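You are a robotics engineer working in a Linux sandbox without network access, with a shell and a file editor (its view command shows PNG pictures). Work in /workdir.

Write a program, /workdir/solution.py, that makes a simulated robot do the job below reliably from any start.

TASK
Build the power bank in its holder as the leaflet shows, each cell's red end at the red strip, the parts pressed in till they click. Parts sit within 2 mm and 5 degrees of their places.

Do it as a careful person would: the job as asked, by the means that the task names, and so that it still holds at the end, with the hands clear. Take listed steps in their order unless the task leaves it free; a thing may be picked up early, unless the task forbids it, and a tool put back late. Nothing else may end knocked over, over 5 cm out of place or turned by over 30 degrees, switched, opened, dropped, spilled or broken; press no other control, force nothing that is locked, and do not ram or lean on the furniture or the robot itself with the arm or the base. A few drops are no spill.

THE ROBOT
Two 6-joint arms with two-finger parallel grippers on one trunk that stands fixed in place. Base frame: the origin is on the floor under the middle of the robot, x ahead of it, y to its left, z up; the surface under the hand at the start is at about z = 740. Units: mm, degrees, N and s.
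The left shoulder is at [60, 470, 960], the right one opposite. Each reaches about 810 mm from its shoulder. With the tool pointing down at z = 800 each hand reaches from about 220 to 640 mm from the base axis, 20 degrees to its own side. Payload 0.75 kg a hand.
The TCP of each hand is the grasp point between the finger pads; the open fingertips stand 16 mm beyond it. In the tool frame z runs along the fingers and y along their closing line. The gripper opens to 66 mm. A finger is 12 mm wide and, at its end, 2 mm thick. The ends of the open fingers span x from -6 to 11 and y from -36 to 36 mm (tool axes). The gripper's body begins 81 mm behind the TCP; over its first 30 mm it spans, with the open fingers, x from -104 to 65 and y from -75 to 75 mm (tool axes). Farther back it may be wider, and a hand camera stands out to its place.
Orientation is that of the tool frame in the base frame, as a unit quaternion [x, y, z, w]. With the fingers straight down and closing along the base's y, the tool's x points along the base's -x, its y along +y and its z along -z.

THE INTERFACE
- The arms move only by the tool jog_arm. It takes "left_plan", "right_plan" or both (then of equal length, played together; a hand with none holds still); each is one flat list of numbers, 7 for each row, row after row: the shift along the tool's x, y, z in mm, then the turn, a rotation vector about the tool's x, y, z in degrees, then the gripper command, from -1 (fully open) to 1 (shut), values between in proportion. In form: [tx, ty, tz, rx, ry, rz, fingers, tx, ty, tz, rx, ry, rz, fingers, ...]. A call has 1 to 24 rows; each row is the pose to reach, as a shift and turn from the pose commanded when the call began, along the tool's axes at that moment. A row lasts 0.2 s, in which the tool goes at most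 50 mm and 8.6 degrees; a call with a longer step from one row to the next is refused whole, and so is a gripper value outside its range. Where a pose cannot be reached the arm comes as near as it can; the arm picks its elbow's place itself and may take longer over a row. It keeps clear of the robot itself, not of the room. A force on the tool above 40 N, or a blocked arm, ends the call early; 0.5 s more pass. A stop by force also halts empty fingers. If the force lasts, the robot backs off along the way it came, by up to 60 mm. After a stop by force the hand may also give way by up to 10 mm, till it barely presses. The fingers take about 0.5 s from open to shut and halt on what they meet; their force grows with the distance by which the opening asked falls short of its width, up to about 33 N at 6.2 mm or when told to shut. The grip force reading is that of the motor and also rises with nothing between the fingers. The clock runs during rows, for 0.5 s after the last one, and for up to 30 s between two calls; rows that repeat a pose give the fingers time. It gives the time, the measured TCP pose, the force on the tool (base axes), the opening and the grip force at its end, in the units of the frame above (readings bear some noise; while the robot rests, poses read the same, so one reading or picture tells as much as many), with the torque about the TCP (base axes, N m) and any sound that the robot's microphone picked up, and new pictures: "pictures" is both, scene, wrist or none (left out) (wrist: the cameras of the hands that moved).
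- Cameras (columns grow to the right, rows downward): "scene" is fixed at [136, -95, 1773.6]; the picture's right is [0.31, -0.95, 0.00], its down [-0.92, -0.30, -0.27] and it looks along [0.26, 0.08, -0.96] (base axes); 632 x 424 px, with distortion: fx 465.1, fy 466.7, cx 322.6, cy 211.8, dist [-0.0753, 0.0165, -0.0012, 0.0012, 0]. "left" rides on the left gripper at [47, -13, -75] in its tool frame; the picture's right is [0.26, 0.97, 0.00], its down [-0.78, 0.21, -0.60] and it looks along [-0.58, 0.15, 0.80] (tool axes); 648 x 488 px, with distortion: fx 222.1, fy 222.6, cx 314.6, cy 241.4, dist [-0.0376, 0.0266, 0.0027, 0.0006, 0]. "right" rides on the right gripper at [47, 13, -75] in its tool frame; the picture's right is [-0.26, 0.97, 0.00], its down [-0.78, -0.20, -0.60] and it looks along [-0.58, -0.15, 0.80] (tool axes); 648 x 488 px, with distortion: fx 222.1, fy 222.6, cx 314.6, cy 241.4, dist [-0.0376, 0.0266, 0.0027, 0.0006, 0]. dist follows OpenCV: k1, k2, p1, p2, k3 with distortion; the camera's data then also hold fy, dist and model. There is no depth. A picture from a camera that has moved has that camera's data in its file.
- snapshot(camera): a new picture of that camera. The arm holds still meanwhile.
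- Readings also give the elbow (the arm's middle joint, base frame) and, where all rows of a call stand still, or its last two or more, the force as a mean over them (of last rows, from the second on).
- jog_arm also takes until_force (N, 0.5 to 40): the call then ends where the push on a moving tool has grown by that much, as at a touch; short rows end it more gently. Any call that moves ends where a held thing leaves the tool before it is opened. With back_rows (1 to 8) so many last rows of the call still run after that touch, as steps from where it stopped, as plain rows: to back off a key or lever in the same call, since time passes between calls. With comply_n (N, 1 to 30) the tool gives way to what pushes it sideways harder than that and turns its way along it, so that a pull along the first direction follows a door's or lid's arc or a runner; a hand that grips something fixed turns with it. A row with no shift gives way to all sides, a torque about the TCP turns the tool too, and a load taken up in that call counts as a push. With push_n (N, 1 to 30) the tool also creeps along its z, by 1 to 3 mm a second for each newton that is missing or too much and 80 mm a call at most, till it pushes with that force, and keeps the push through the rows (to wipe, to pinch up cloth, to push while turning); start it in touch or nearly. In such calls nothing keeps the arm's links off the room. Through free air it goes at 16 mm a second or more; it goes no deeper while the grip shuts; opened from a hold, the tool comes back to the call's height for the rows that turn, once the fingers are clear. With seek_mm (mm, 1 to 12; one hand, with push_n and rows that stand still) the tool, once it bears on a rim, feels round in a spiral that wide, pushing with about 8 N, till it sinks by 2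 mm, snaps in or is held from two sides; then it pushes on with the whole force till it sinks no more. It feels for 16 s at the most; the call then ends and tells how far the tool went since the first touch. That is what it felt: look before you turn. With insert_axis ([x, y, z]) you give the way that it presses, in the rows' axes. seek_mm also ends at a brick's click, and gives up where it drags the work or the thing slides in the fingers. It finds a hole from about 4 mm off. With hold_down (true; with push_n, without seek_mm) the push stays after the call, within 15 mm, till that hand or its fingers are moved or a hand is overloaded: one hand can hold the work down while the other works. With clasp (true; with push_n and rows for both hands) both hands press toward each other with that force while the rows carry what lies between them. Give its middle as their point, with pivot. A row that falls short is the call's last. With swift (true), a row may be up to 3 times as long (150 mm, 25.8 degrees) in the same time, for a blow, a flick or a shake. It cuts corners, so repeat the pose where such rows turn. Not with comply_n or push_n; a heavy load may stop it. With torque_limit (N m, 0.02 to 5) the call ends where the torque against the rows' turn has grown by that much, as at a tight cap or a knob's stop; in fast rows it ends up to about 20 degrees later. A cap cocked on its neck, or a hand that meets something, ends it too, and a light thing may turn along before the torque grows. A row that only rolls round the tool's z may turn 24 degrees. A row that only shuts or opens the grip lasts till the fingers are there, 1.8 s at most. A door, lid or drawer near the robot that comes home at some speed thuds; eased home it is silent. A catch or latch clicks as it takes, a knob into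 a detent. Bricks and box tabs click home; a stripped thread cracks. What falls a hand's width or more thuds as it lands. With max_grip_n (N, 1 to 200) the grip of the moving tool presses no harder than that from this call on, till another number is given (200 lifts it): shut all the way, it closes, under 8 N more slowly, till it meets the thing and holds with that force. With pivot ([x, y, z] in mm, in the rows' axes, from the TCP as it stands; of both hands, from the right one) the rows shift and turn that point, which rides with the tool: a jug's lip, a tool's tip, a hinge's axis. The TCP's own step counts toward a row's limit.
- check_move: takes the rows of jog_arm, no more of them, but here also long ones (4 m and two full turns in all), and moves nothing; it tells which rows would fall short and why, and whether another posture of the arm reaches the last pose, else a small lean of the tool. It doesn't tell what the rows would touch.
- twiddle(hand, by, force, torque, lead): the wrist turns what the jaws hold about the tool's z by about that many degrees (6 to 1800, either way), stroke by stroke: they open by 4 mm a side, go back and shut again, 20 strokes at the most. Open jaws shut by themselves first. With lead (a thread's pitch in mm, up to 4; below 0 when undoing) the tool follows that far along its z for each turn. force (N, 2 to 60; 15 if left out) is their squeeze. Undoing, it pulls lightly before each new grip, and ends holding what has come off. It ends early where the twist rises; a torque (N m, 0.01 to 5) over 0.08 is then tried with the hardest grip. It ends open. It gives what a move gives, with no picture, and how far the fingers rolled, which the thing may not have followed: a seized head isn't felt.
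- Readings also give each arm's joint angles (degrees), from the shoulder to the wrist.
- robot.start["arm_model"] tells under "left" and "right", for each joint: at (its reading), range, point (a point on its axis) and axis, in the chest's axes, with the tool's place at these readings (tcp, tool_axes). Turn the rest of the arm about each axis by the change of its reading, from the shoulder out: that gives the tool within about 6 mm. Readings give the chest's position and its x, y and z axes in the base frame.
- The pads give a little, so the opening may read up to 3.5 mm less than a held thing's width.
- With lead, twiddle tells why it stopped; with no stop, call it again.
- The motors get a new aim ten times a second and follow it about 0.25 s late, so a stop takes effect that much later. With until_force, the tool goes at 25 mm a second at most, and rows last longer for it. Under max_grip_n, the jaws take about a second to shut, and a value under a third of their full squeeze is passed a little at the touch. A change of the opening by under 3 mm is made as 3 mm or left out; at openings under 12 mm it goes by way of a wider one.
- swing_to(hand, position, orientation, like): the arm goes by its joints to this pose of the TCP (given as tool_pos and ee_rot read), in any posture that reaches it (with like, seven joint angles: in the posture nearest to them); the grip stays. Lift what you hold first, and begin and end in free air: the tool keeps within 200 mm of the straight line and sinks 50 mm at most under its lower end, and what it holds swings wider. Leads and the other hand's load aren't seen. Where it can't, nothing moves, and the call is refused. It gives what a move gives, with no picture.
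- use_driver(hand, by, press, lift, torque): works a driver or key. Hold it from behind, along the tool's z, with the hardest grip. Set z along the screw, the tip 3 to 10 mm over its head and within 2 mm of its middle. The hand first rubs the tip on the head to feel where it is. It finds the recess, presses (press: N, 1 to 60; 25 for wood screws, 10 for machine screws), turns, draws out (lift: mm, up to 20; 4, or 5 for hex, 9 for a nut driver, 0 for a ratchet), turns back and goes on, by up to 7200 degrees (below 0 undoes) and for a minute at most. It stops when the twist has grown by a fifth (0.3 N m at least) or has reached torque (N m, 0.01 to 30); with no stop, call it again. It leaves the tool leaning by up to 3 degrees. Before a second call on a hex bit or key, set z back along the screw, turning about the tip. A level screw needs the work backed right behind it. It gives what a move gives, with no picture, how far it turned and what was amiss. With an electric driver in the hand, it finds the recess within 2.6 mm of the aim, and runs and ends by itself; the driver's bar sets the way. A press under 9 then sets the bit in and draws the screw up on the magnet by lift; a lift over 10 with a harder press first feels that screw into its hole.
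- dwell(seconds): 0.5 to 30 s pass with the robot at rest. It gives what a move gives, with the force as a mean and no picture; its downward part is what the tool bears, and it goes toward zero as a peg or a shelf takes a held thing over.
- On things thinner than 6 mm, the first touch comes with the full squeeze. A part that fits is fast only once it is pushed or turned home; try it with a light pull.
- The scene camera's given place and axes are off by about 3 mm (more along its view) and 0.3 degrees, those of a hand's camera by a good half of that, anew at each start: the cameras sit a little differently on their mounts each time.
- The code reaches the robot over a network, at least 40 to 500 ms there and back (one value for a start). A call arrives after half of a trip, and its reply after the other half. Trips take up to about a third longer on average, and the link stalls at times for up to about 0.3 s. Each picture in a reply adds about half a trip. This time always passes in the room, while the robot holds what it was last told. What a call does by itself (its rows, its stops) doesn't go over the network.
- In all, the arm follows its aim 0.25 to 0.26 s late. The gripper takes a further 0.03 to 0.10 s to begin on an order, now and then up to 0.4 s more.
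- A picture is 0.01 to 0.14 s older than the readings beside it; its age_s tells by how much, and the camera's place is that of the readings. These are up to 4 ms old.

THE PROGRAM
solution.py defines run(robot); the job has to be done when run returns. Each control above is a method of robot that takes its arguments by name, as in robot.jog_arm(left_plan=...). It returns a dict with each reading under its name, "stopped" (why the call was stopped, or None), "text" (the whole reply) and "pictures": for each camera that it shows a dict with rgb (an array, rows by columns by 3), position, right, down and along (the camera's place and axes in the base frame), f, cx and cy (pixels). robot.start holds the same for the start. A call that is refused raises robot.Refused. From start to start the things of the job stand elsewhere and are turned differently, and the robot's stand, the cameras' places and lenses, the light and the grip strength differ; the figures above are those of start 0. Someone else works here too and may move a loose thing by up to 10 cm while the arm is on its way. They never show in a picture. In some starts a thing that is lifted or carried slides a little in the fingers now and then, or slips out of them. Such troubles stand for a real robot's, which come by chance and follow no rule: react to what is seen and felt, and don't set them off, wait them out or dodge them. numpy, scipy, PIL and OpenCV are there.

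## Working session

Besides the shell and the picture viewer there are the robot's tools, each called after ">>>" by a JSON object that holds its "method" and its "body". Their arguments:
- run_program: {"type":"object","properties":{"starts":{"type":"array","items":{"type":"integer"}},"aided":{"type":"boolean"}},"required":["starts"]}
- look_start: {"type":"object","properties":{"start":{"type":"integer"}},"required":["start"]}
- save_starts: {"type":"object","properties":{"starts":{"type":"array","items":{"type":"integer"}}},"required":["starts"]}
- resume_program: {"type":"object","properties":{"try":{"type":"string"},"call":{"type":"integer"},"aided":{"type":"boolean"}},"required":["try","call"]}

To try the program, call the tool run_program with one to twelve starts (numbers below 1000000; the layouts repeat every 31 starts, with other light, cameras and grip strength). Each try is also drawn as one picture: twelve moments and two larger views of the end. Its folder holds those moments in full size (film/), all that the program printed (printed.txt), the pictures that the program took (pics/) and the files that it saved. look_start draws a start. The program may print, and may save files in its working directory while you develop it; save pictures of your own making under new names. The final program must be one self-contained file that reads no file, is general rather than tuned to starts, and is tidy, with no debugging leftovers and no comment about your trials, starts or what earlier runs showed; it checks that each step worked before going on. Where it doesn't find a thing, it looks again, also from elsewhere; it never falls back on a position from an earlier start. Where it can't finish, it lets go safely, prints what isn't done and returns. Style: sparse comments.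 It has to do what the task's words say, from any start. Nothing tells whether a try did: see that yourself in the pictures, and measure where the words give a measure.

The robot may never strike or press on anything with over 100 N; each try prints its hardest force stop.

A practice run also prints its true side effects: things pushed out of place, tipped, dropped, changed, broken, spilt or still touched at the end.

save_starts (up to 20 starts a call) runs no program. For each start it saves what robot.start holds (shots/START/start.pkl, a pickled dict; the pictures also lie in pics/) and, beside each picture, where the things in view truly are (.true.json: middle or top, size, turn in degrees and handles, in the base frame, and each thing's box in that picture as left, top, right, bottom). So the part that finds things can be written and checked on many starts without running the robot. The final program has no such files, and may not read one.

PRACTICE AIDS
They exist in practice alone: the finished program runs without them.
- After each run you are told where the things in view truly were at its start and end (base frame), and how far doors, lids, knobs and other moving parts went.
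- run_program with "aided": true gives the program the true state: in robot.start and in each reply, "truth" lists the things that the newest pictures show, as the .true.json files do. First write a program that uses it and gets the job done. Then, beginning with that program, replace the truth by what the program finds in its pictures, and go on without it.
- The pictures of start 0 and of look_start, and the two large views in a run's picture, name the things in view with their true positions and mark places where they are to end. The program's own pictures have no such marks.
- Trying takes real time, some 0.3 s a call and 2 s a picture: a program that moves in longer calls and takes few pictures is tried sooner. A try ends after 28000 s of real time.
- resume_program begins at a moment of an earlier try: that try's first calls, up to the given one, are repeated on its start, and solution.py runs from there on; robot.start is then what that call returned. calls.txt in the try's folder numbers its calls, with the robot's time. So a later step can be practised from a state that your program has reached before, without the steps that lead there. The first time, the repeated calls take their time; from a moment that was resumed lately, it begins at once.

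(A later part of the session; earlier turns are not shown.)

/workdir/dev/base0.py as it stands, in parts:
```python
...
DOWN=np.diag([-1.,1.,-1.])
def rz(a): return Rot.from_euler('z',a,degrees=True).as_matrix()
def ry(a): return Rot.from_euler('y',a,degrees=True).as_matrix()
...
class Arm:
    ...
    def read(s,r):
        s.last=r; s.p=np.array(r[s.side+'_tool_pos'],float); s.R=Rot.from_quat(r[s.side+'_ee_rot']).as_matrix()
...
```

```bash
cd /workdir; cat >> dev/base0.py <<'E'
SH={'left':np.array([60.,470,960]),'right':np.array([60.,-470,960])}
L1,L2,L3=305.9,300.,200.
def fk(side,q):
    m=-1 if side=='left' else 1
    A=rz(m*q[0]); e=SH[side]+A@ry(q[1]+11.31)@[0,0,L1]
    F=A@ry(q[1]+q[3]); w=e+F@[0,0,L2]
    T=F@rz(m*q[4])@ry(q[5])@rz(m*q[6])
    return w+T[:,2]*L3,T
def reach(side,p,R): return np.linalg.norm(np.array(p)-R[:,2]*L3-SH[side])
def aim(side,p,tilt,roll=0):
    h=np.degrees(np.arctan2(p[1]-SH[side][1],p[0]-SH[side][0]))
    return rz(h)@ry(-tilt)@DOWN@rz(roll)
E
cat > /tmp/t.py <<'E'
exec(open('/workdir/dev/base0.py').read())
for s in (0,4,7):
  st=pickle.load(open(f'/workdir/shots/{s}/start.pkl','rb'))
  for side in ('left','right'):
    p,T=fk(side,st['arm_model'][side]['at']); print(p.round(1),st[side+'_tool_pos'],Rot.from_matrix(T.T@Rot.from_quat(st[side+'_ee_rot']).as_matrix()).as_rotvec(degrees=True).round(2))
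E
python3 /tmp/t.py
cat > dev/e1.py <<'E'
def run(robot):
    R=Arm(robot,'right'); L=Arm(robot,'left'); log=[]
    def shot(A,p,Rm,**k):
        assert reach(A.side,p,Rm)<598,(p,reach(A.side,p,Rm))
        r=A.go(p,Rm,pictures='wrist',hold=1,**k)
        print(len(log),p,'->',A.p,Rot.from_matrix(Rm.T@A.R).as_rotvec(degrees=True).round(2),r['stopped'],r['t'],[k for k in r if 'reach' in k])
        log.append({k:v for k,v in r.items()})
        return r
    R.go([300,-350,1000],DOWN,pictures='none')
    for p,t,ro in (([480,130,900],25,0),([560,120,900],35,0),([620,130,880],45,-30),([600,60,870],45,-30),([600,0,870],50,-30),([470,100,830],15,0),([470,60,815],15,0),([470,20,810],20,0),([470,20,810],20,-45),([470,20,810],20,45)):
        shot(L,p,aim('left',p,t,ro))
    for p,t,ro in (([470,20,810],25,110),([470,20,810],25,160),([470,80,810],25,160),([470,-10,795],25,160),([555,300,810],0,0),([555,300,810],0,-60)):
        shot(L,p,aim('left',p,t,ro))
    L.go([330,420,1000],DOWN,pictures='none')
    for p,t,ro in (([450,-200,900],0,0),([490,-219,800],0,0),([490,-219,800],0,60),([510,-134,800],0,0),([370,-163,790],0,0),([583,-81,790],25,0),([583,-81,900],40,0),([620,-60,880],45,30),([620,-60,820],45,30),([400,-20,810],10,0),([400,-20,810],10,45),([450,0,800],20,0),([450,0,800],20,45)):
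        shot(R,p,aim('right',p,t,ro))
    shot(R,[450,0,900],aim('right',p,30,45),g=1)
    pickle.dump(log,open('log.pkl','wb'))
E
cat dev/base0.py dev/e1.py > solution.py
cat > /tmp/t2.py <<'E'
import re
exec(open('/workdir/dev/base0.py').read())
src=open('/workdir/dev/e1.py').read()
class FA:
    def __init__(s,r,side): s.side=side
    def go(s,p,R,**k):
        s.p=p;s.R=R; print(s.side,p,round(reach(s.side,p,R))); return {'stopped':0,'t':0}
Arm=FA
exec(src.replace('assert','0 and').replace("print(len","(len").replace("pickle.dump","("+"lambda *a:0)").replace("open('log.pkl','wb')","0")); run(None)
E
python3 /tmp/t2.py
```

```text
[ 365.1  202.9 1027.4] [364.9, 203.2, 1027.7] [0.01 0.03 0.03]
[ 325.9 -135.6 1015.5] [325.6, -136.0, 1015.9] [ 0.   -0.06  0.04]
[ 385.8  314.8 1048.2] [385.6, 315.0, 1048.6] [ 0.06 -0.   -0.07]
[344.6 -71.6 959.9] [344.3, -71.9, 960.4] [ 0.   -0.02  0.03]
[ 310.1  171.8 1055.9] [309.9, 172.0, 1056.2] [-0.06 -0.09 -0.07]
[ 332.3 -118.9 1036. ] [332.1, -119.3, 1036.4] [ 0.04 -0.07  0.02]
right [300, -350, 1000] 360
left [480, 130, 900] 472
left [560, 120, 900] 506
left [620, 130, 880] 517
left [600, 60, 870] 539
left [600, 0, 870] 564
left [470, 100, 830] 504
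left [470, 60, 815] 530
left [470, 20, 810] 542
left [470, 20, 810] 542
left [470, 20, 810] 542
left [470, 20, 810] 525
left [470, 20, 810] 525
left [470, 80, 810] 482
left [470, -10, 795] 547
left [555, 300, 810] 526
left [555, 300, 810] 526
left [330, 420, 1000] 365
right [450, -200, 900] 495
right [490, -219, 800] 500
right [490, -219, 800] 500
right [510, -134, 800] 563
right [370, -163, 790] 437
right [583, -81, 790] 567
right [583, -81, 900] 531
right [620, -60, 880] 556
right [620, -60, 820] 553
right [400, -20, 810] 531
right [400, -20, 810] 531
right [450, 0, 800] 543
right [450, 0, 800] 543
right [450, 0, 900] 523
```

>>> {"method": "run_program", "body": {"starts": [4], "aided": true}}

```text
start 4: the program ran to its end; ended at 70 s after 32 calls; force stops 3, the hardest at 41 N; side effects: none; picture: runs/005_start4/film.png
truly, at the start (base frame, mm): red contact strip middle [578.0, 300.0, 754.0], turned -90.0 degrees; white contact strip middle [532.0, 300.0, 754.0], turned -90.0 degrees; protection board middle [516.0, -134.0, 754.0], turned -88.0 degrees; round cell middle [331.0, 357.0, 757.0], turned -126.0 degrees; round cell middle [270.0, 395.0, 749.0], turned 2.0 degrees; round cell middle [296.0, 255.0, 753.0], turned -65.0 degrees; round cell middle [489.0, 370.0, 756.0], turned -39.0 degrees; round cell middle [453.0, 300.0, 755.0], turned -90.0 degrees; round cell middle [435.0, 204.0, 754.0], turned 168.0 degrees; charger board middle [493.0, -219.0, 759.0], turned -91.0 degrees; charge gauge middle [390.0, 98.0, 745.0], turned 4.0 degrees; power button middle [583.0, -81.0, 744.0], turned -124.0 degrees; torch module middle [370.0, -163.0, 751.0], turned 30.0 degrees; upper shell middle [312.0, 98.0, 767.0],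 turned -92.0 degrees; parts board middle [446.0, -173.0, 747.0], turned -88.0 degrees; lower shell middle [485.0, 65.0, 762.0], turned -90.0 degrees
truly, at the end (base frame, mm): red contact strip middle [578.0, 300.0, 754.0], turned -90.0 degrees; white contact strip middle [532.0, 300.0, 754.0], turned -90.0 degrees; protection board middle [516.0, -134.0, 754.0], turned -88.0 degrees; round cell middle [296.0, 255.0, 753.0], turned -65.0 degrees; round cell middle [489.0, 370.0, 756.0], turned -39.0 degrees; round cell middle [435.0, 204.0, 754.0], turned 168.0 degrees; charger board middle [493.0, -219.0, 759.0], turned -91.0 degrees; charge gauge middle [390.0, 98.0, 745.0], turned 4.0 degrees; power button middle [619.0, -105.0, 745.0], turned -37.0 degrees; torch module middle [370.0, -163.0, 751.0], turned 30.0 degrees; upper shell middle [312.0, 98.0, 767.0], turned -92.0 degrees; lower shell middle [485.0, 65.0, 762.0], turned -90.0 degrees; parts board middle [446.0, -173.0, 747.0], turned -88.0 degrees; leaflet middle [755.0, 62.0, 873.0], turned -88.0 degrees; parts board middle [312.0, 98.0, 756.0], turned -90.0 degrees; parts board middle [460.0, 300.0, 746.0], turned -90.0 degrees
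[600, 0, 870] -> [598.7   0.9 862.8] [-0.66  0.79  0.27] None 12.1 []
5 [470, 100, 830] -> [472.4 102.9 818.6] [-0.25  1.15 -0.74] None 14.5 []
6 [470, 60, 815] -> [469.7  62.6 814.5] [-0.36  0.35 -0.04] None 16.1 []
7 [470, 20, 810] -> [470.4  23.3 808.4] [-0.42  0.8   0.03] None 17.9 []
8 [470, 20, 810] -> [471.6  22.3 808.9] [-0.61 -0.07  0.33] None 20.3 []
9 [470, 20, 810] -> [472.3  21.7 808.6] [-0.33  0.43 -0.43] None 23.9 []
10 [470, 20, 810] -> [470.6  23.2 795.7] [ 1.57 -0.05  0.05] None 27.1 []
11 [470, 20, 810] -> [468.9  25.  795.6] [ 1.18 -1.46 -0.14] None 29.7 []
12 [470, 80, 810] -> [467.   83.1 799.9] [ 0.84 -0.93  0.24] None 31.3 []
13 [470, -10, 795] -> [469.6  -5.3 794.1] [ 0.61 -0.15  0.03] None 33.1 []
14 [555, 300, 810] -> [472.8  12.4 781.5] [  29.99   12.64 -157.05] None 34.6 ['left hand out of reach, approached as far as the arm can']
15 [555, 300, 810] -> [476.2   8.7 791.1] [   5.15   33.61 -154.61] None 37.4 []
16 [450, -200, 900] -> [ 449.9 -204.6  901.5] [-0.55 -0.17  0.73] None 41.6 []
17 [490, -219, 800] -> [ 485.7 -217.9  801.9] [-0.58 -0.04 -0.33] None 43.4 []
18 [490, -219, 800] -> [ 487.4 -216.8  800.9] [-0.19  0.64 -0.29] None 46.2 []
19 [510, -134, 800] -> [ 509.5 -135.2  802.4] [-0.54  0.18  0.64] None 49.2 []
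20 [370, -163, 790] -> [ 371.  -162.5  787.3] [-0.28  0.38  0.16] None 51.3 []
21 [583, -81, 790] -> [531.8 -60.8 775.2] [-1.71  5.2  -6.02] stopped in row 7 (right hand): the force on the tool passed its limit at 40 N (the readings are from after the stop); the commanded pose is now the measured one 53.7 []
22 [583, -81, 900] -> [531.7 -57.2 839.2] [-3.    9.82 -5.32] stopped in row 4 (right hand): the force on the tool passed its limit at 40 N (the readings are from after the stop); the commanded pose is now the measured one 55.6 []
23 [620, -60, 880] -> [559.3 -34.8 809.2] [ 2.1  11.18 -5.7 ] None 57.7 []
24 [620, -60, 820] -> [556.5 -37.5 765.1] [ 1.41 10.02 -5.46] None 59.4 []
25 [400, -20, 810] -> [538.8 -53.7 772.7] [ -1.33 -21.32  31.59] stopped in row 4 (right hand): the force on the tool passed its limit at 41 N (the readings are from after the stop); the commanded pose is now the measured one 61.0 []
26 [400, -20, 810] -> [548.8 -53.  770.7] [-17.19 -15.64  32.88] None 63.5 []
27 [450, 0, 800] -> [593.3 -52.2 770.7] [  2.76 -22.18  32.92] None 65.8 []
28 [450, 0, 800] -> [599.6 -56.3 773. ] [-13.82 -18.63  32.96] None 68.2 []
29 [450, 0, 900] -> [575.  -89.4 850.7] [ -8.92 -21.67  32.48] None 70.1 []
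```

```bash
cd /workdir; cat > dev/mont.py <<'E'
import cv2,numpy as np,pickle,sys
def mont(ims,cols,out,scale=1.0,flip=False,labels=None):
    o=[]
    for i,im in enumerate(ims):
        im=np.ascontiguousarray(im[::-1,::-1] if flip else im)
        im=cv2.resize(im,None,fx=scale,fy=scale,interpolation=cv2.INTER_CUBIC if scale>1 else cv2.INTER_AREA)
        if labels is not None: cv2.putText(im,str(labels[i]),(4,18),0,.6,(255,255,0),2)
        o.append(im)
    h=max(i.shape[0] for i in o); w=max(i.shape[1] for i in o)
    o=[np.pad(i,((0,h-i.shape[0]),(0,w-i.shape[1]),(0,0))) for i in o]
    while len(o)%cols: o.append(o[0]*0)
    cv2.imwrite(out,np.vstack([np.hstack(o[i:i+cols]) for i in range(0,len(o),cols)])[...,::-1])
E
cat > /tmp/m.py <<'E'
import sys; sys.path.insert(0,'/workdir/dev')
from mont import *
log=pickle.load(open('runs/005_start4/log.pkl','rb'))
g=lambda i:list(log[i]['pictures'].values())[0]['rgb']
mont([g(i) for i in (1,2,3,4)],2,'v/a.png',1.5,True,[1,2,3,4])
mont([g(i) for i in (6,7,9,11,12,13)],3,'v/b.png',1,True,[6,7,9,11,12,13])
E
python3 /tmp/m.py
```

```text
(no output)
```

View /workdir/v/a.png

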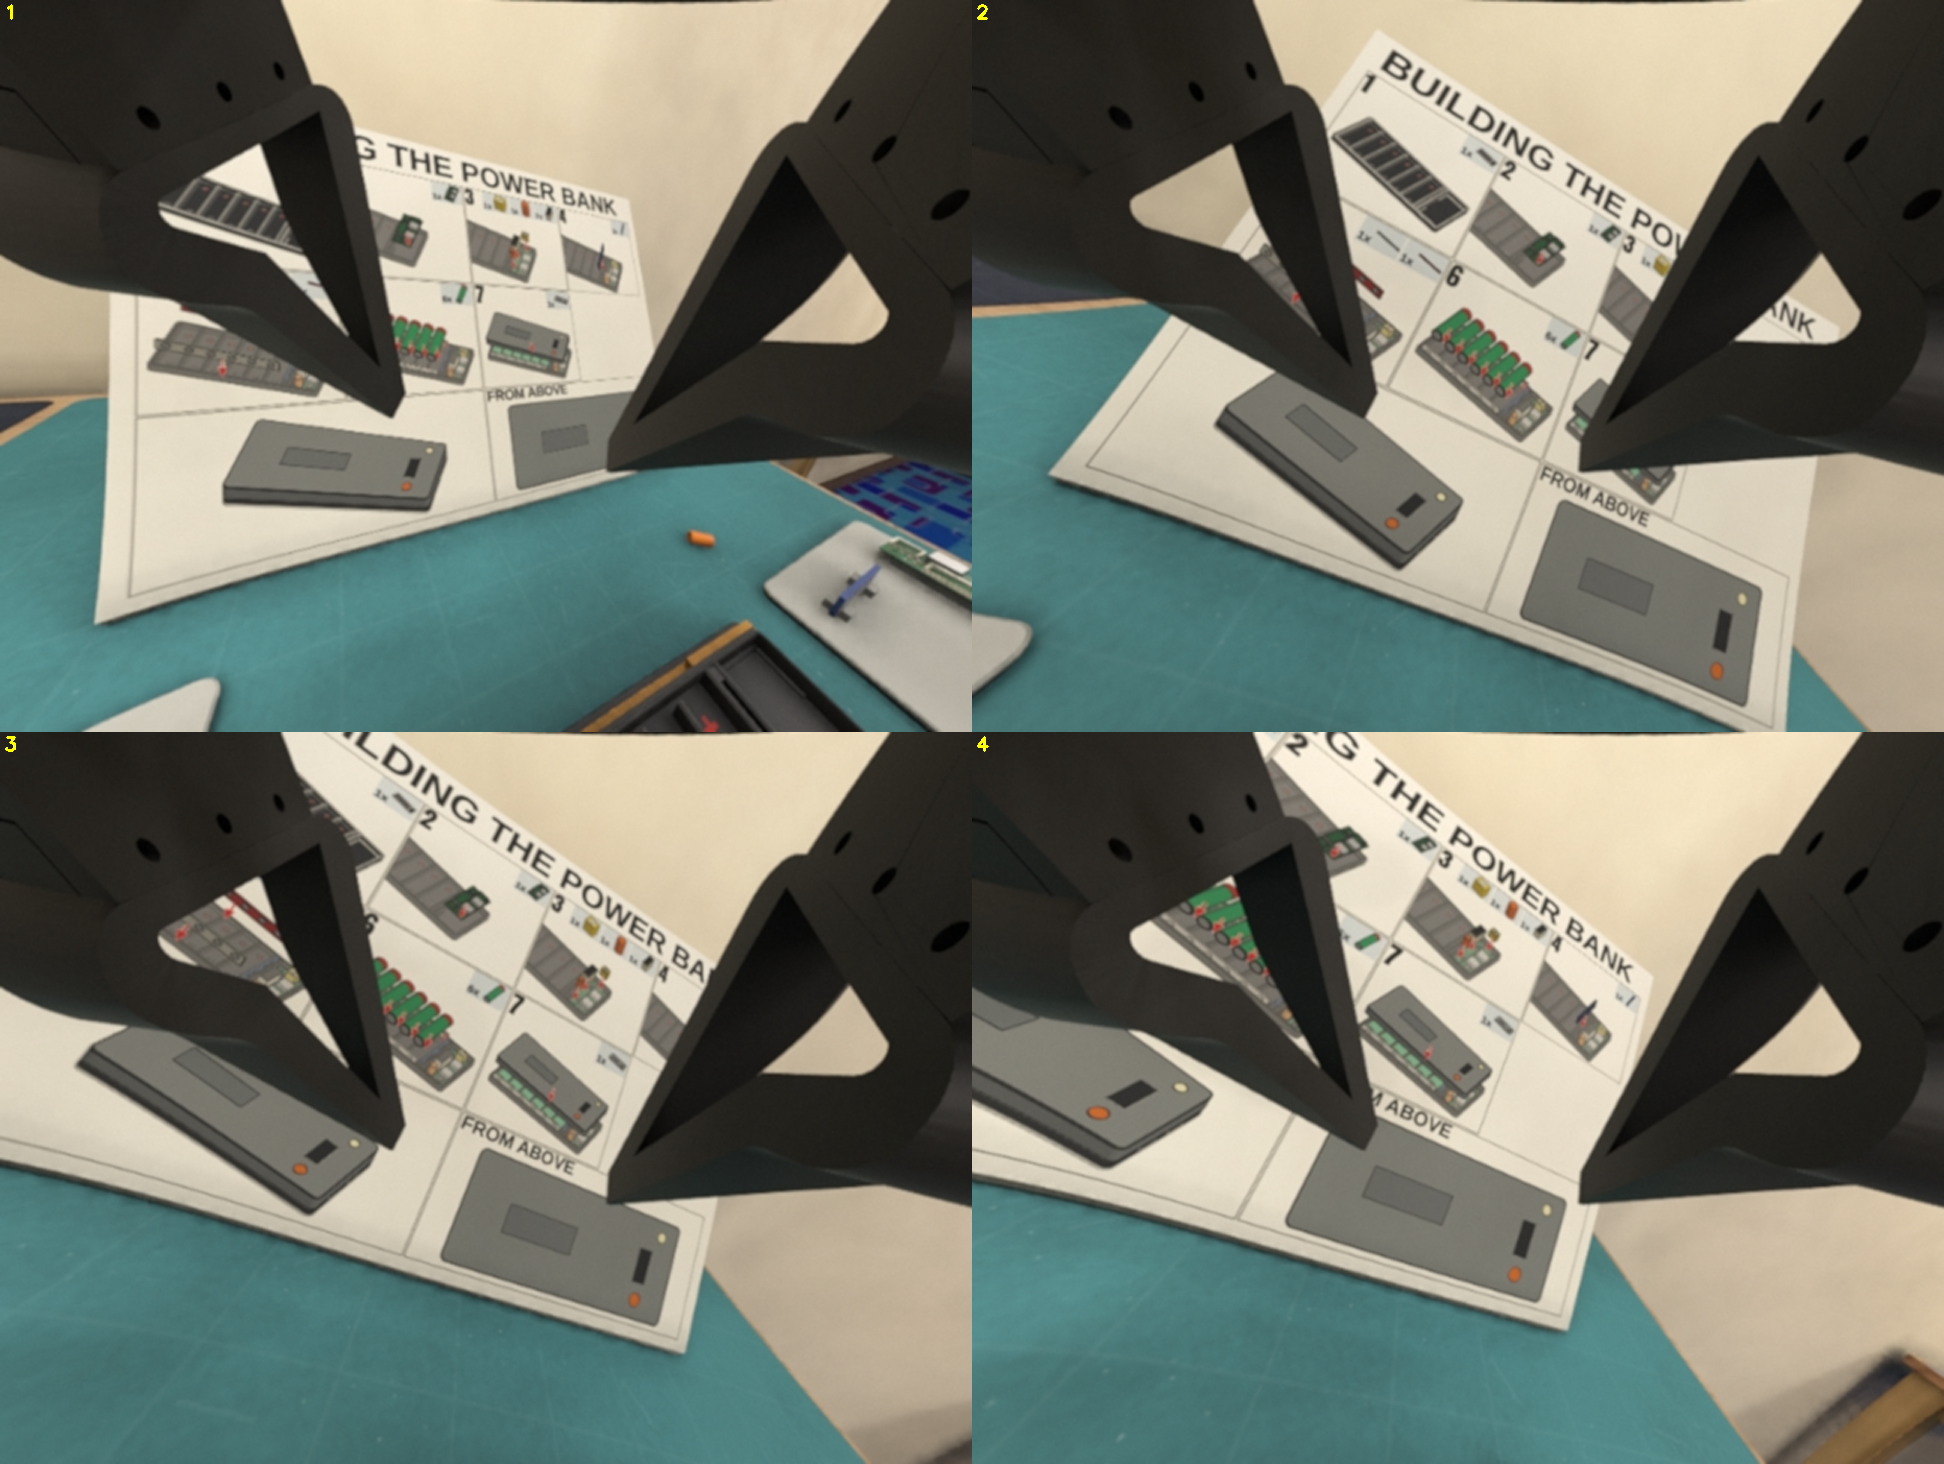

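View /workdir/v/b.png

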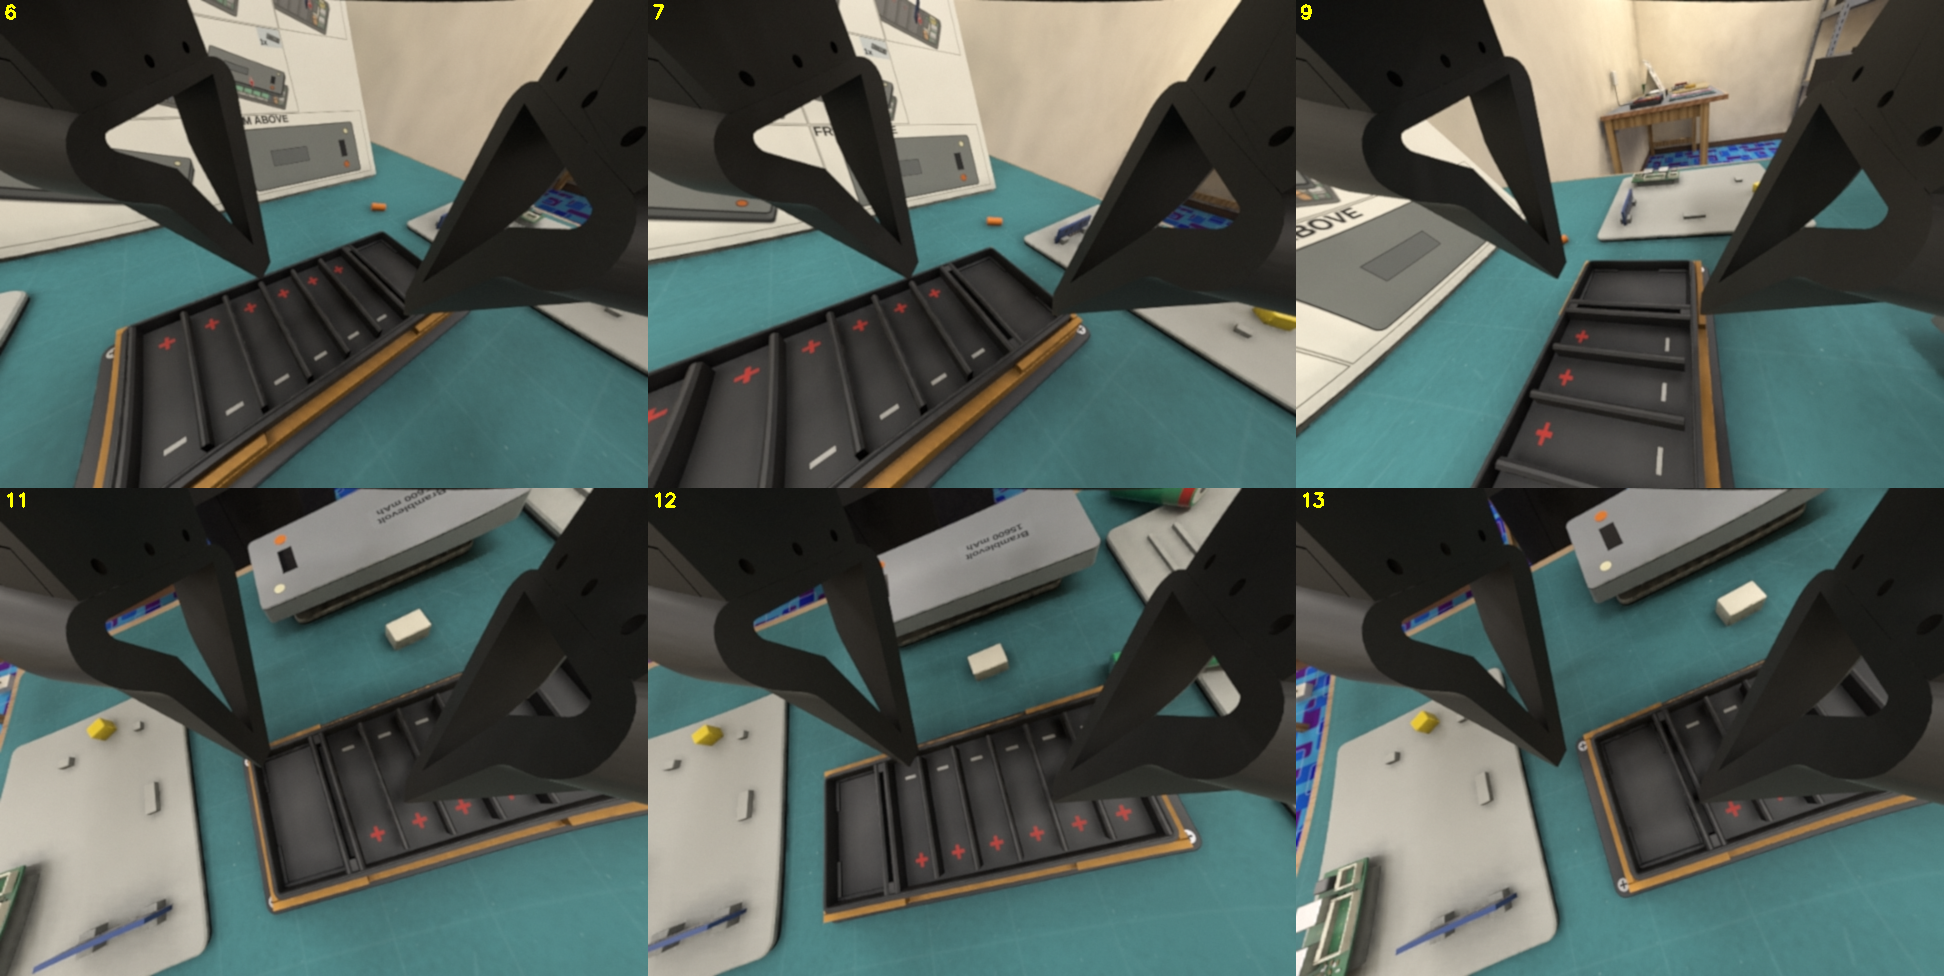

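```bash
cd /workdir; cat > /tmp/m.py <<'E'
import sys; sys.path.insert(0,'/workdir/dev')
from mont import *
log=pickle.load(open('runs/005_start4/log.pkl','rb'))
g=lambda i:list(log[i]['pictures'].values())[0]['rgb']
mont([g(i) for i in (17,18,19,20,24,26)],3,'v/a.png',1,True,(17,18,19,20,24,26))
E
python3 /tmp/m.py
```

```text
(no output)
```

View /workdir/v/a.png

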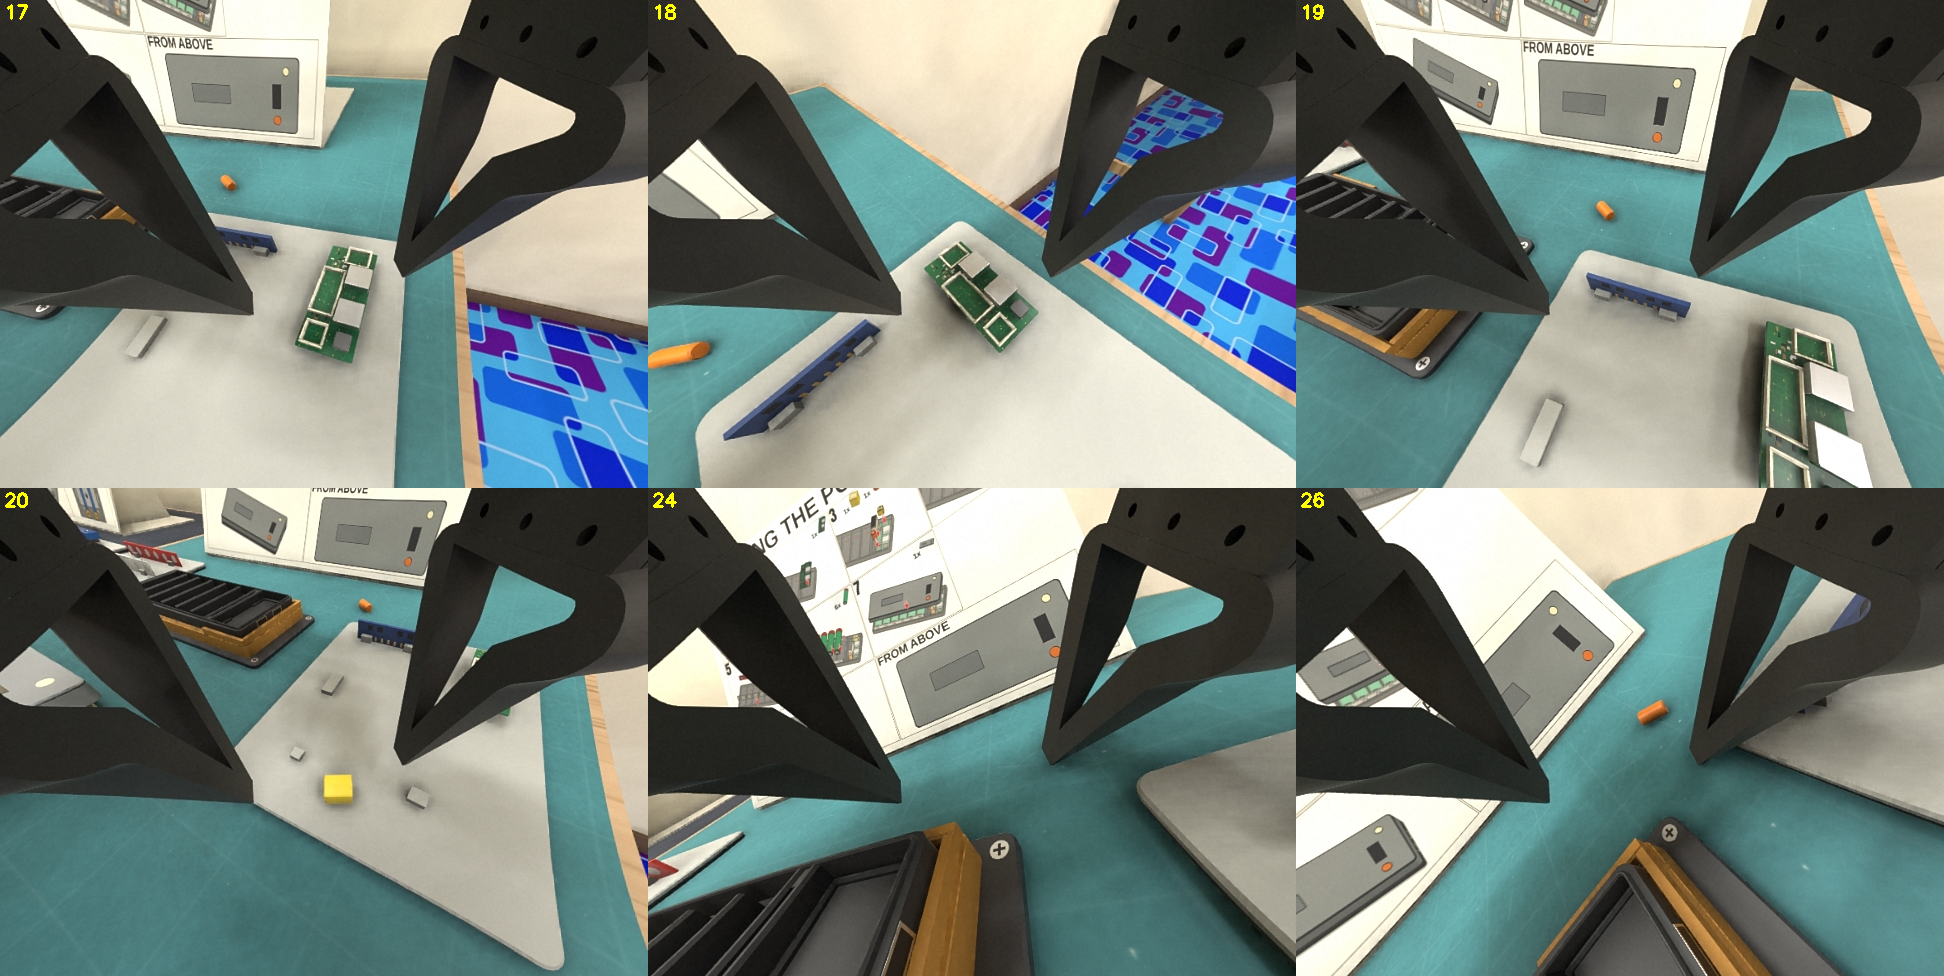

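View /workdir/runs/005_start4/film.png

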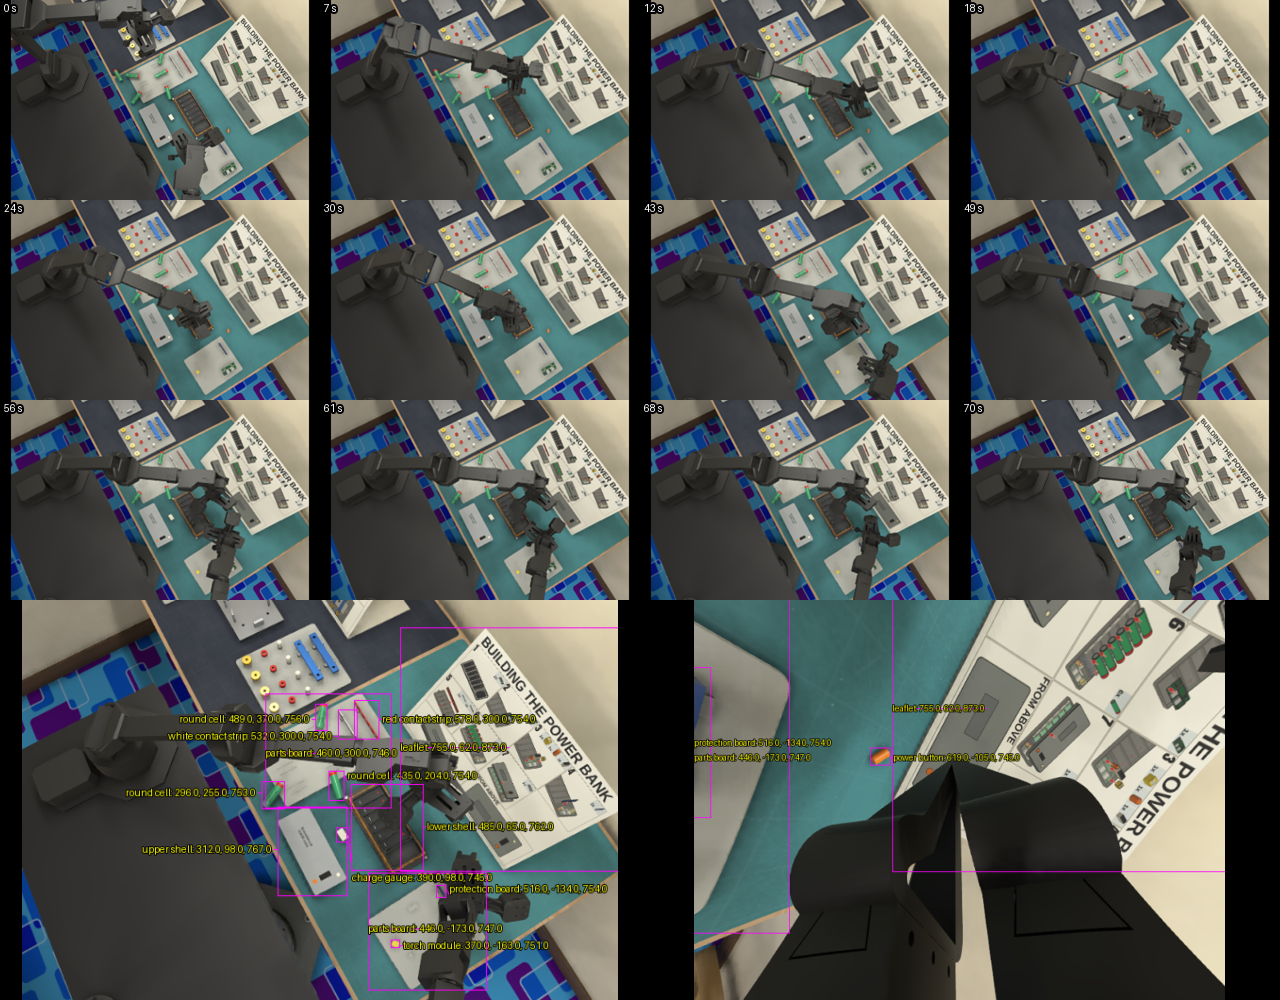

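```bash
cd /workdir; cat > /tmp/t.py <<'E'
exec(open('/workdir/dev/base0.py').read())
from scipy.optimize import least_squares
log=pickle.load(open('runs/005_start4/log.pkl','rb'))
D=[(s,r[s+'_joint angles'],np.array(r[s+'_tool_pos'])) for r in log for s in ('left','right')]
def f(x):
    out=[]
    for side,q,p in D:
        m=-1 if side=='left' else 1
        A=rz(m*q[0]); e=np.array([60,-m*470,959.9])+A@ry(q[1]+x[0])@[0,0,x[1]]
        F=A@ry(q[1]+q[3]); w=e+F@[0,0,x[2]]
        T=F@rz(m*q[4])@ry(q[5])@rz(m*q[6])
        out+=list(w+T@x[3:6]-p)
    return out
s=least_squares(f,[11.31,305.9,300,0,0,200]); print(s.x,np.std(s.fun))
for r in log[::4]:
    for c,p in r['pictures'].items():
        R=Rot.from_quat(r[c+'_ee_rot']).as_matrix(); C=np.c_[p['right'],p['down'],p['along']]
        print(c,(R.T@(p['position']-r[c+'_tool_pos'])).round(2),Rot.from_matrix(R.T@C).as_rotvec(degrees=True).round(2),p['age_s'])
print(log[21]['text'])
print([t for t in log[-1]['truth'] if t['name']=='leaflet'])
E
python3 /tmp/t.py
```

```text
[ 1.12238638e+01  3.05935412e+02  3.00056387e+02 -1.11599477e-01
 -4.66009531e-02  1.99640137e+02] 0.3022060842750802
left [ 46.62 -12.12 -74.98] [-31.22 -24.05  72.3 ] 0.033
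left [ 46.42 -12.29 -75.11] [-31.27 -23.94  72.42] 0.048
left [ 46.52 -12.59 -75.35] [-31.24 -23.96  72.48] 0.021
left [ 47.79 -12.62 -75.15] [-31.16 -23.96  72.46] 0.034
right [ 47.15  12.39 -76.22] [-25.71 -33.47 100.68] 0.038
right [ 46.92  12.53 -76.33] [-25.68 -33.31 100.85] 0.02
right [ 46.77  12.7  -75.56] [-25.71 -33.35 100.79] 0.043
right [ 46.71  12.77 -76.01] [-25.64 -33.19 100.76] 0.046
t: 53.7
left_tool_pos: [582.2, 35.2, 897.5]
left_ee_rot: [0.969, 0.113, 0.152, 0.158]
left_wrist_force: [5.0, -2.2, 0.9]
left_ft_torque: [-0.16, 0.2, 0.04]
left_opening: 65.8
left_grip_force: 0.0
left_joint angles: [39.8, 66.1, 0.0, 14.2, -0.2, 74.4, -126.8]
left_elbow: [289.1, 278.9, 1026.9]
right_tool_pos: [531.8, -60.8, 775.2]
right_ee_rot: [-0.361, 0.917, 0.057, 0.162]
right_wrist_force: [8.4, 4.8, -1.2]
right_ft_torque: [0.31, -0.06, 0.03]
right_opening: 65.8
right_grip_force: 0.0
right_joint angles: [41.0, 55.5, 0.0, 57.6, -0.1, 47.1, -2.0]
right_elbow: [272.0, -286.0, 1081.0]
right joints allow a turn about the tool's z of: [170.0, -170.0]
chest position: [0.0, -0.1, 959.9]
chest axes: [[1.0, 0.0, 0.0], [0.0, 1.0, 0.0], [0.0, 0.0, 1.0]]
stops so far: 1, the hardest at 40 N
stopped in row 7 (right hand): the force on the tool passed its limit at 40 N (the readings are from after the stop); the commanded pose is now the measured one
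[]
```

```bash
cd /workdir; df -h . /tmp | cat; du -sh runs/005_start4; ls runs/005_start4/pics | tr '\n' ' ' | cut -c1-600; cat runs/005_start4/pics/004_left.json
cat > dev/base0.py <<'E'
import numpy as np, cv2, pickle, os, time
from scipy.spatial.transform import Rotation as Rot
DOWN=np.diag([-1.,1.,-1.])
def rz(a): a=np.radians(a);c,s=np.cos(a),np.sin(a); return np.array([[c,-s,0],[s,c,0],[0,0,1.]])
def ry(a): a=np.radians(a);c,s=np.cos(a),np.sin(a); return np.array([[c,0,s],[0,1.,0],[-s,0,c]])
def rx(a): a=np.radians(a);c,s=np.cos(a),np.sin(a); return np.array([[1.,0,0],[0,c,-s],[0,s,c]])
SH={'left':np.array([60.,470,959.9]),'right':np.array([60.,-470,959.9])}
L1,L2,L3,KINK=305.94,300.05,199.65,11.224
def fk(side,q):
    e=SH[side]+rz(q[0])@ry(q[1]+KINK)@[0,0,L1]
    F=rz(q[0])@ry(q[1]+q[2]); w=e+F@[0,0,L2]
    T=F@rz(q[3])@ry(q[4])@rz(q[5])
    return w+T[:,2]*L3,T
def ik(side,p,R):
    w=np.array(p)-R[:,2]*L3-SH[side]; r=np.hypot(w[0],w[1]); d=np.linalg.norm(w)
    if d>602: return None
    a=np.degrees(np.arctan2(r,w[2])); h=np.degrees(np.arctan2(w[1],w[0]))
    a1=a-np.degrees(np.arccos((L1**2+d*d-L2**2)/(2*L1*d))); a2=a+np.degrees(np.arccos((L2**2+d*d-L1**2)/(2*L2*d)))
    M=(rz(h)@ry(a2)).T@R
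    return np.array([h,a1-KINK,a2-a1+KINK,np.degrees(np.arctan2(M[1,2],M[0,2])),np.degrees(np.arccos(M[2,2])),np.degrees(np.arctan2(M[2,1],-M[2,0]))])
def joints(r,side):
    q=np.delete(np.array(r[side+'_joint angles'],float),2)
    return q*([-1,1,1,-1,1,-1] if side=='left' else 1)
def aim(side,p,tilt,roll=0):
    h=np.degrees(np.arctan2(p[1]-SH[side][1],p[0]-SH[side][0]))
    return rz(h)@ry(-tilt)@DOWN@rz(roll)
LOG=[]
class Arm:
    def __init__(s,robot,side):
        s.r=robot; s.side=side; s.read(robot.start); s.cp=s.p.copy(); s.cR=s.R.copy(); s.g=-1.
    def read(s,r):
        s.last=r; s.p=np.array(r[s.side+'_tool_pos'],float); s.R=Rot.from_quat(r[s.side+'_ee_rot']).as_matrix(); s.q=joints(r,s.side)
    def play(s,poses,hold=0,**kw):
        poses=list(poses)+[poses[-1]]*hold
        while poses:
            now,poses=poses[:24],poses[24:]; rows=[]
            for p,R in now: rows+=[*(s.cR.T@(p-s.cp)),*Rot.from_matrix(s.cR.T@R).as_rotvec(degrees=True),s.g]
            k=dict(kw)
            if poses: k['pictures']='none'
            r=s.r.jog_arm(**{s.side+'_plan':[float(x) for x in rows]},**k)
            s.cp,s.cR=now[-1]; s.read(r)
            bad=r['stopped'] or any('out of reach' in k for k in r)
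            if bad: print('STOP',r['stopped'],[r[k] for k in r if 'out of reach' in k]); s.cp,s.cR=s.p.copy(),s.R.copy()
            LOG.append(dict(r,side=s.side,cp=s.cp,cR=s.cR))
            if bad: break
        return r
    def line(s,p,R=None,step=40,astep=8):
        p=np.array(p,float); R=s.cR if R is None else R
        w=Rot.from_matrix(s.cR.T@R).as_rotvec(degrees=True)
        n=max(1,int(np.ceil(max(np.linalg.norm(p-s.cp)/step,np.linalg.norm(w)/astep))))
        return [(s.cp+(p-s.cp)*i/n,s.cR@Rot.from_rotvec(w*i/n,degrees=True).as_matrix()) for i in range(1,n+1)]
    def arc(s,p,R,lift=0):
        a=ik(s.side,s.cp,s.cR); b=ik(s.side,p,R); assert b is not None and abs(b[5])<174,(p,b)
        for n in range(1,99):
            P=[(s.cp,s.cR)]
            for i in range(1,n+1):
                u=i/n; pp,RR=fk(s.side,a+(b-a)*u); pp[2]=max(pp[2],s.cp[2]+(p[2]-s.cp[2])*u+lift*np.sin(np.pi*u)**.5 if i<n else 0)
                P.append((pp,RR))
            if all(np.linalg.norm(x[0]-y[0])<45 and Rot.from_matrix(x[1].T@y[1]).magnitude()<np.radians(8.3) for x,y in zip(P,P[1:])): return P[1:]
E
cat > dev/e1.py <<'E'
def find(robot,name):
    return [t for t in robot.start['truth'] if t['name']==name]
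def run(robot):
    R=Arm(robot,'right'); L=Arm(robot,'left')
    def shot(A,p,t,ro,lift=0):
        p=np.array(p,float)
        r=A.play(A.arc(p,aim(A.side,p,t,ro),lift),pictures='wrist',hold=2)
        print(len(LOG)-1,p,t,ro,'->',A.p-p,r['t'])
    def view(A,tgt,t,ro,off=(0,0,35)):
        Rm=aim(A.side,tgt,t,ro); p=np.array(tgt)-Rm@np.array(off,float)
        A.play(A.arc(p,Rm,10),pictures='wrist',hold=2)
        print(len(LOG)-1,tgt,t,ro,'->',A.p-p,A.last['t'])
    shot(L,[330,420,1000],0,0)
    for ro in (0,60,120,170,-60,-120): view(R,[493,-219,760],0,ro,(15,0,30))
    for ro in (0,60,120,170,-60,-120): view(R,[516,-134,755],10,ro,(15,0,35))
    for ro in (0,90,170,-90): view(R,[370,-163,751],0,ro,(10,0,25))
    view(R,[370,-163,751],25,0,(10,0,30))
    for ro in (0,70,150,-70): view(R,[583,-81,744],20,ro,(10,0,35))
    shot(R,[450,-50,880],20,0)
    for ro in (0,80,160,-80): view(R,[390,98,745],28,ro,(10,0,60))
    for ro in (0,-45,-90,-135,-170,45,90,135): view(R,[485,0,765],25,ro,(10,0,45))
    for ro in (0,-90,-170,90): view(R,[485,60,765],35,ro,(10,0,70))
    for ro in (0,-90,-170,90): view(R,[312,30,773],10,ro,(10,0,45))
    shot(R,[560,-60,900],35,30)
    shot(R,[640,0,920],45,30)
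    shot(R,[690,0,940],45,30)
    shot(R,[690,-50,940],45,30)
    shot(R,[560,-60,900],35,30)
    shot(R,[300,-350,1000],0,0)
    for ro in (0,60,120,170,-60,-120): view(L,[555,300,755],0,ro,(15,0,40))
    for ro in (0,60,120,170,-60,-120): view(L,[453,300,755],0,ro,(10,0,40))
    for ro in (0,-45,-90,-135,-170,45,90,135): view(L,[485,120,765],15,ro,(10,0,45))
    for ro in (0,-90,-170,90): view(L,[312,170,773],0,ro,(10,0,45))
    pickle.dump(LOG,open('log.pkl','wb'))
E
cat dev/base0.py dev/e1.py > solution.py
cat > /tmp/t2.py <<'E'
exec(open('/workdir/solution.py').read())
class FR:
    start=pickle.load(open('/workdir/shots/4/start.pkl','rb'))
    def jog_arm(s,**k): return s.start
import io,contextlib
pickle.dump=lambda *a:0
with contextlib.redirect_stdout(io.StringIO()): run(FR())
print(len(LOG))
E
cd /tmp; python3 /tmp/t2.py
```

```text
Filesystem      Size  Used Avail Use% Mounted on
/dev/vda        252G  1.6G   80G   2% /
/dev/vda        252G  1.6G   80G   2% /
45M	runs/005_start4
000_left.json 000_left.png 000_right.json 000_right.png 000_scene.json 000_scene.png 002_left.json 002_left.png 003_left.json 003_left.png 005_left.json 005_left.png 006_left.json 006_left.png 007_left.json 007_left.png 009_left.json 009_left.png 010_left.json 010_left.png 011_left.json 011_left.png 013_left.json 013_left.png 014_left.json 014_left.png 016_left.json 016_left.png 017_left.json 017_left.png 019_left.json 019_left.png 020_left.json 020_left.png 021_left.json 021_left.png 022_left.json 022_left.png 025_right.json 025_right.png 026_right.json 026_right.png 028_right.json 028_right.cat: runs/005_start4/pics/004_left.json: No such file or directory
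Traceback (most recent call last):
  File "/tmp/t2.py", line 7, in <module>
    with contextlib.redirect_stdout(io.StringIO()): run(FR())
                                                    ~~~^^^^^^
  File "<string>", line 84, in run
  File "<string>", line 66, in shot
  File "<string>", line 53, in arc
AssertionError: (array([640.,   0., 920.]), None)
```

```bash
cd /workdir; python3 - <<'E'
s=open('dev/e1.py').read()
a=s.index("    shot(R,[560,-60,900],35,30)"); b=s.index("    shot(R,[300,-350,1000],0,0)")
s=s[:a]+"""    shot(R,[450,-150,950],20,0)
    shot(R,[560,-100,950],60,170)
    shot(R,[690,-40,950],80,172)
    shot(R,[665,0,950],80,172)
    shot(R,[560,-100,950],60,170)
"""+s[b:]
open('dev/e1.py','w').write(s)
E
cat dev/base0.py dev/e1.py > solution.py; cd /tmp; python3 /tmp/t2.py
```

```text
87
```

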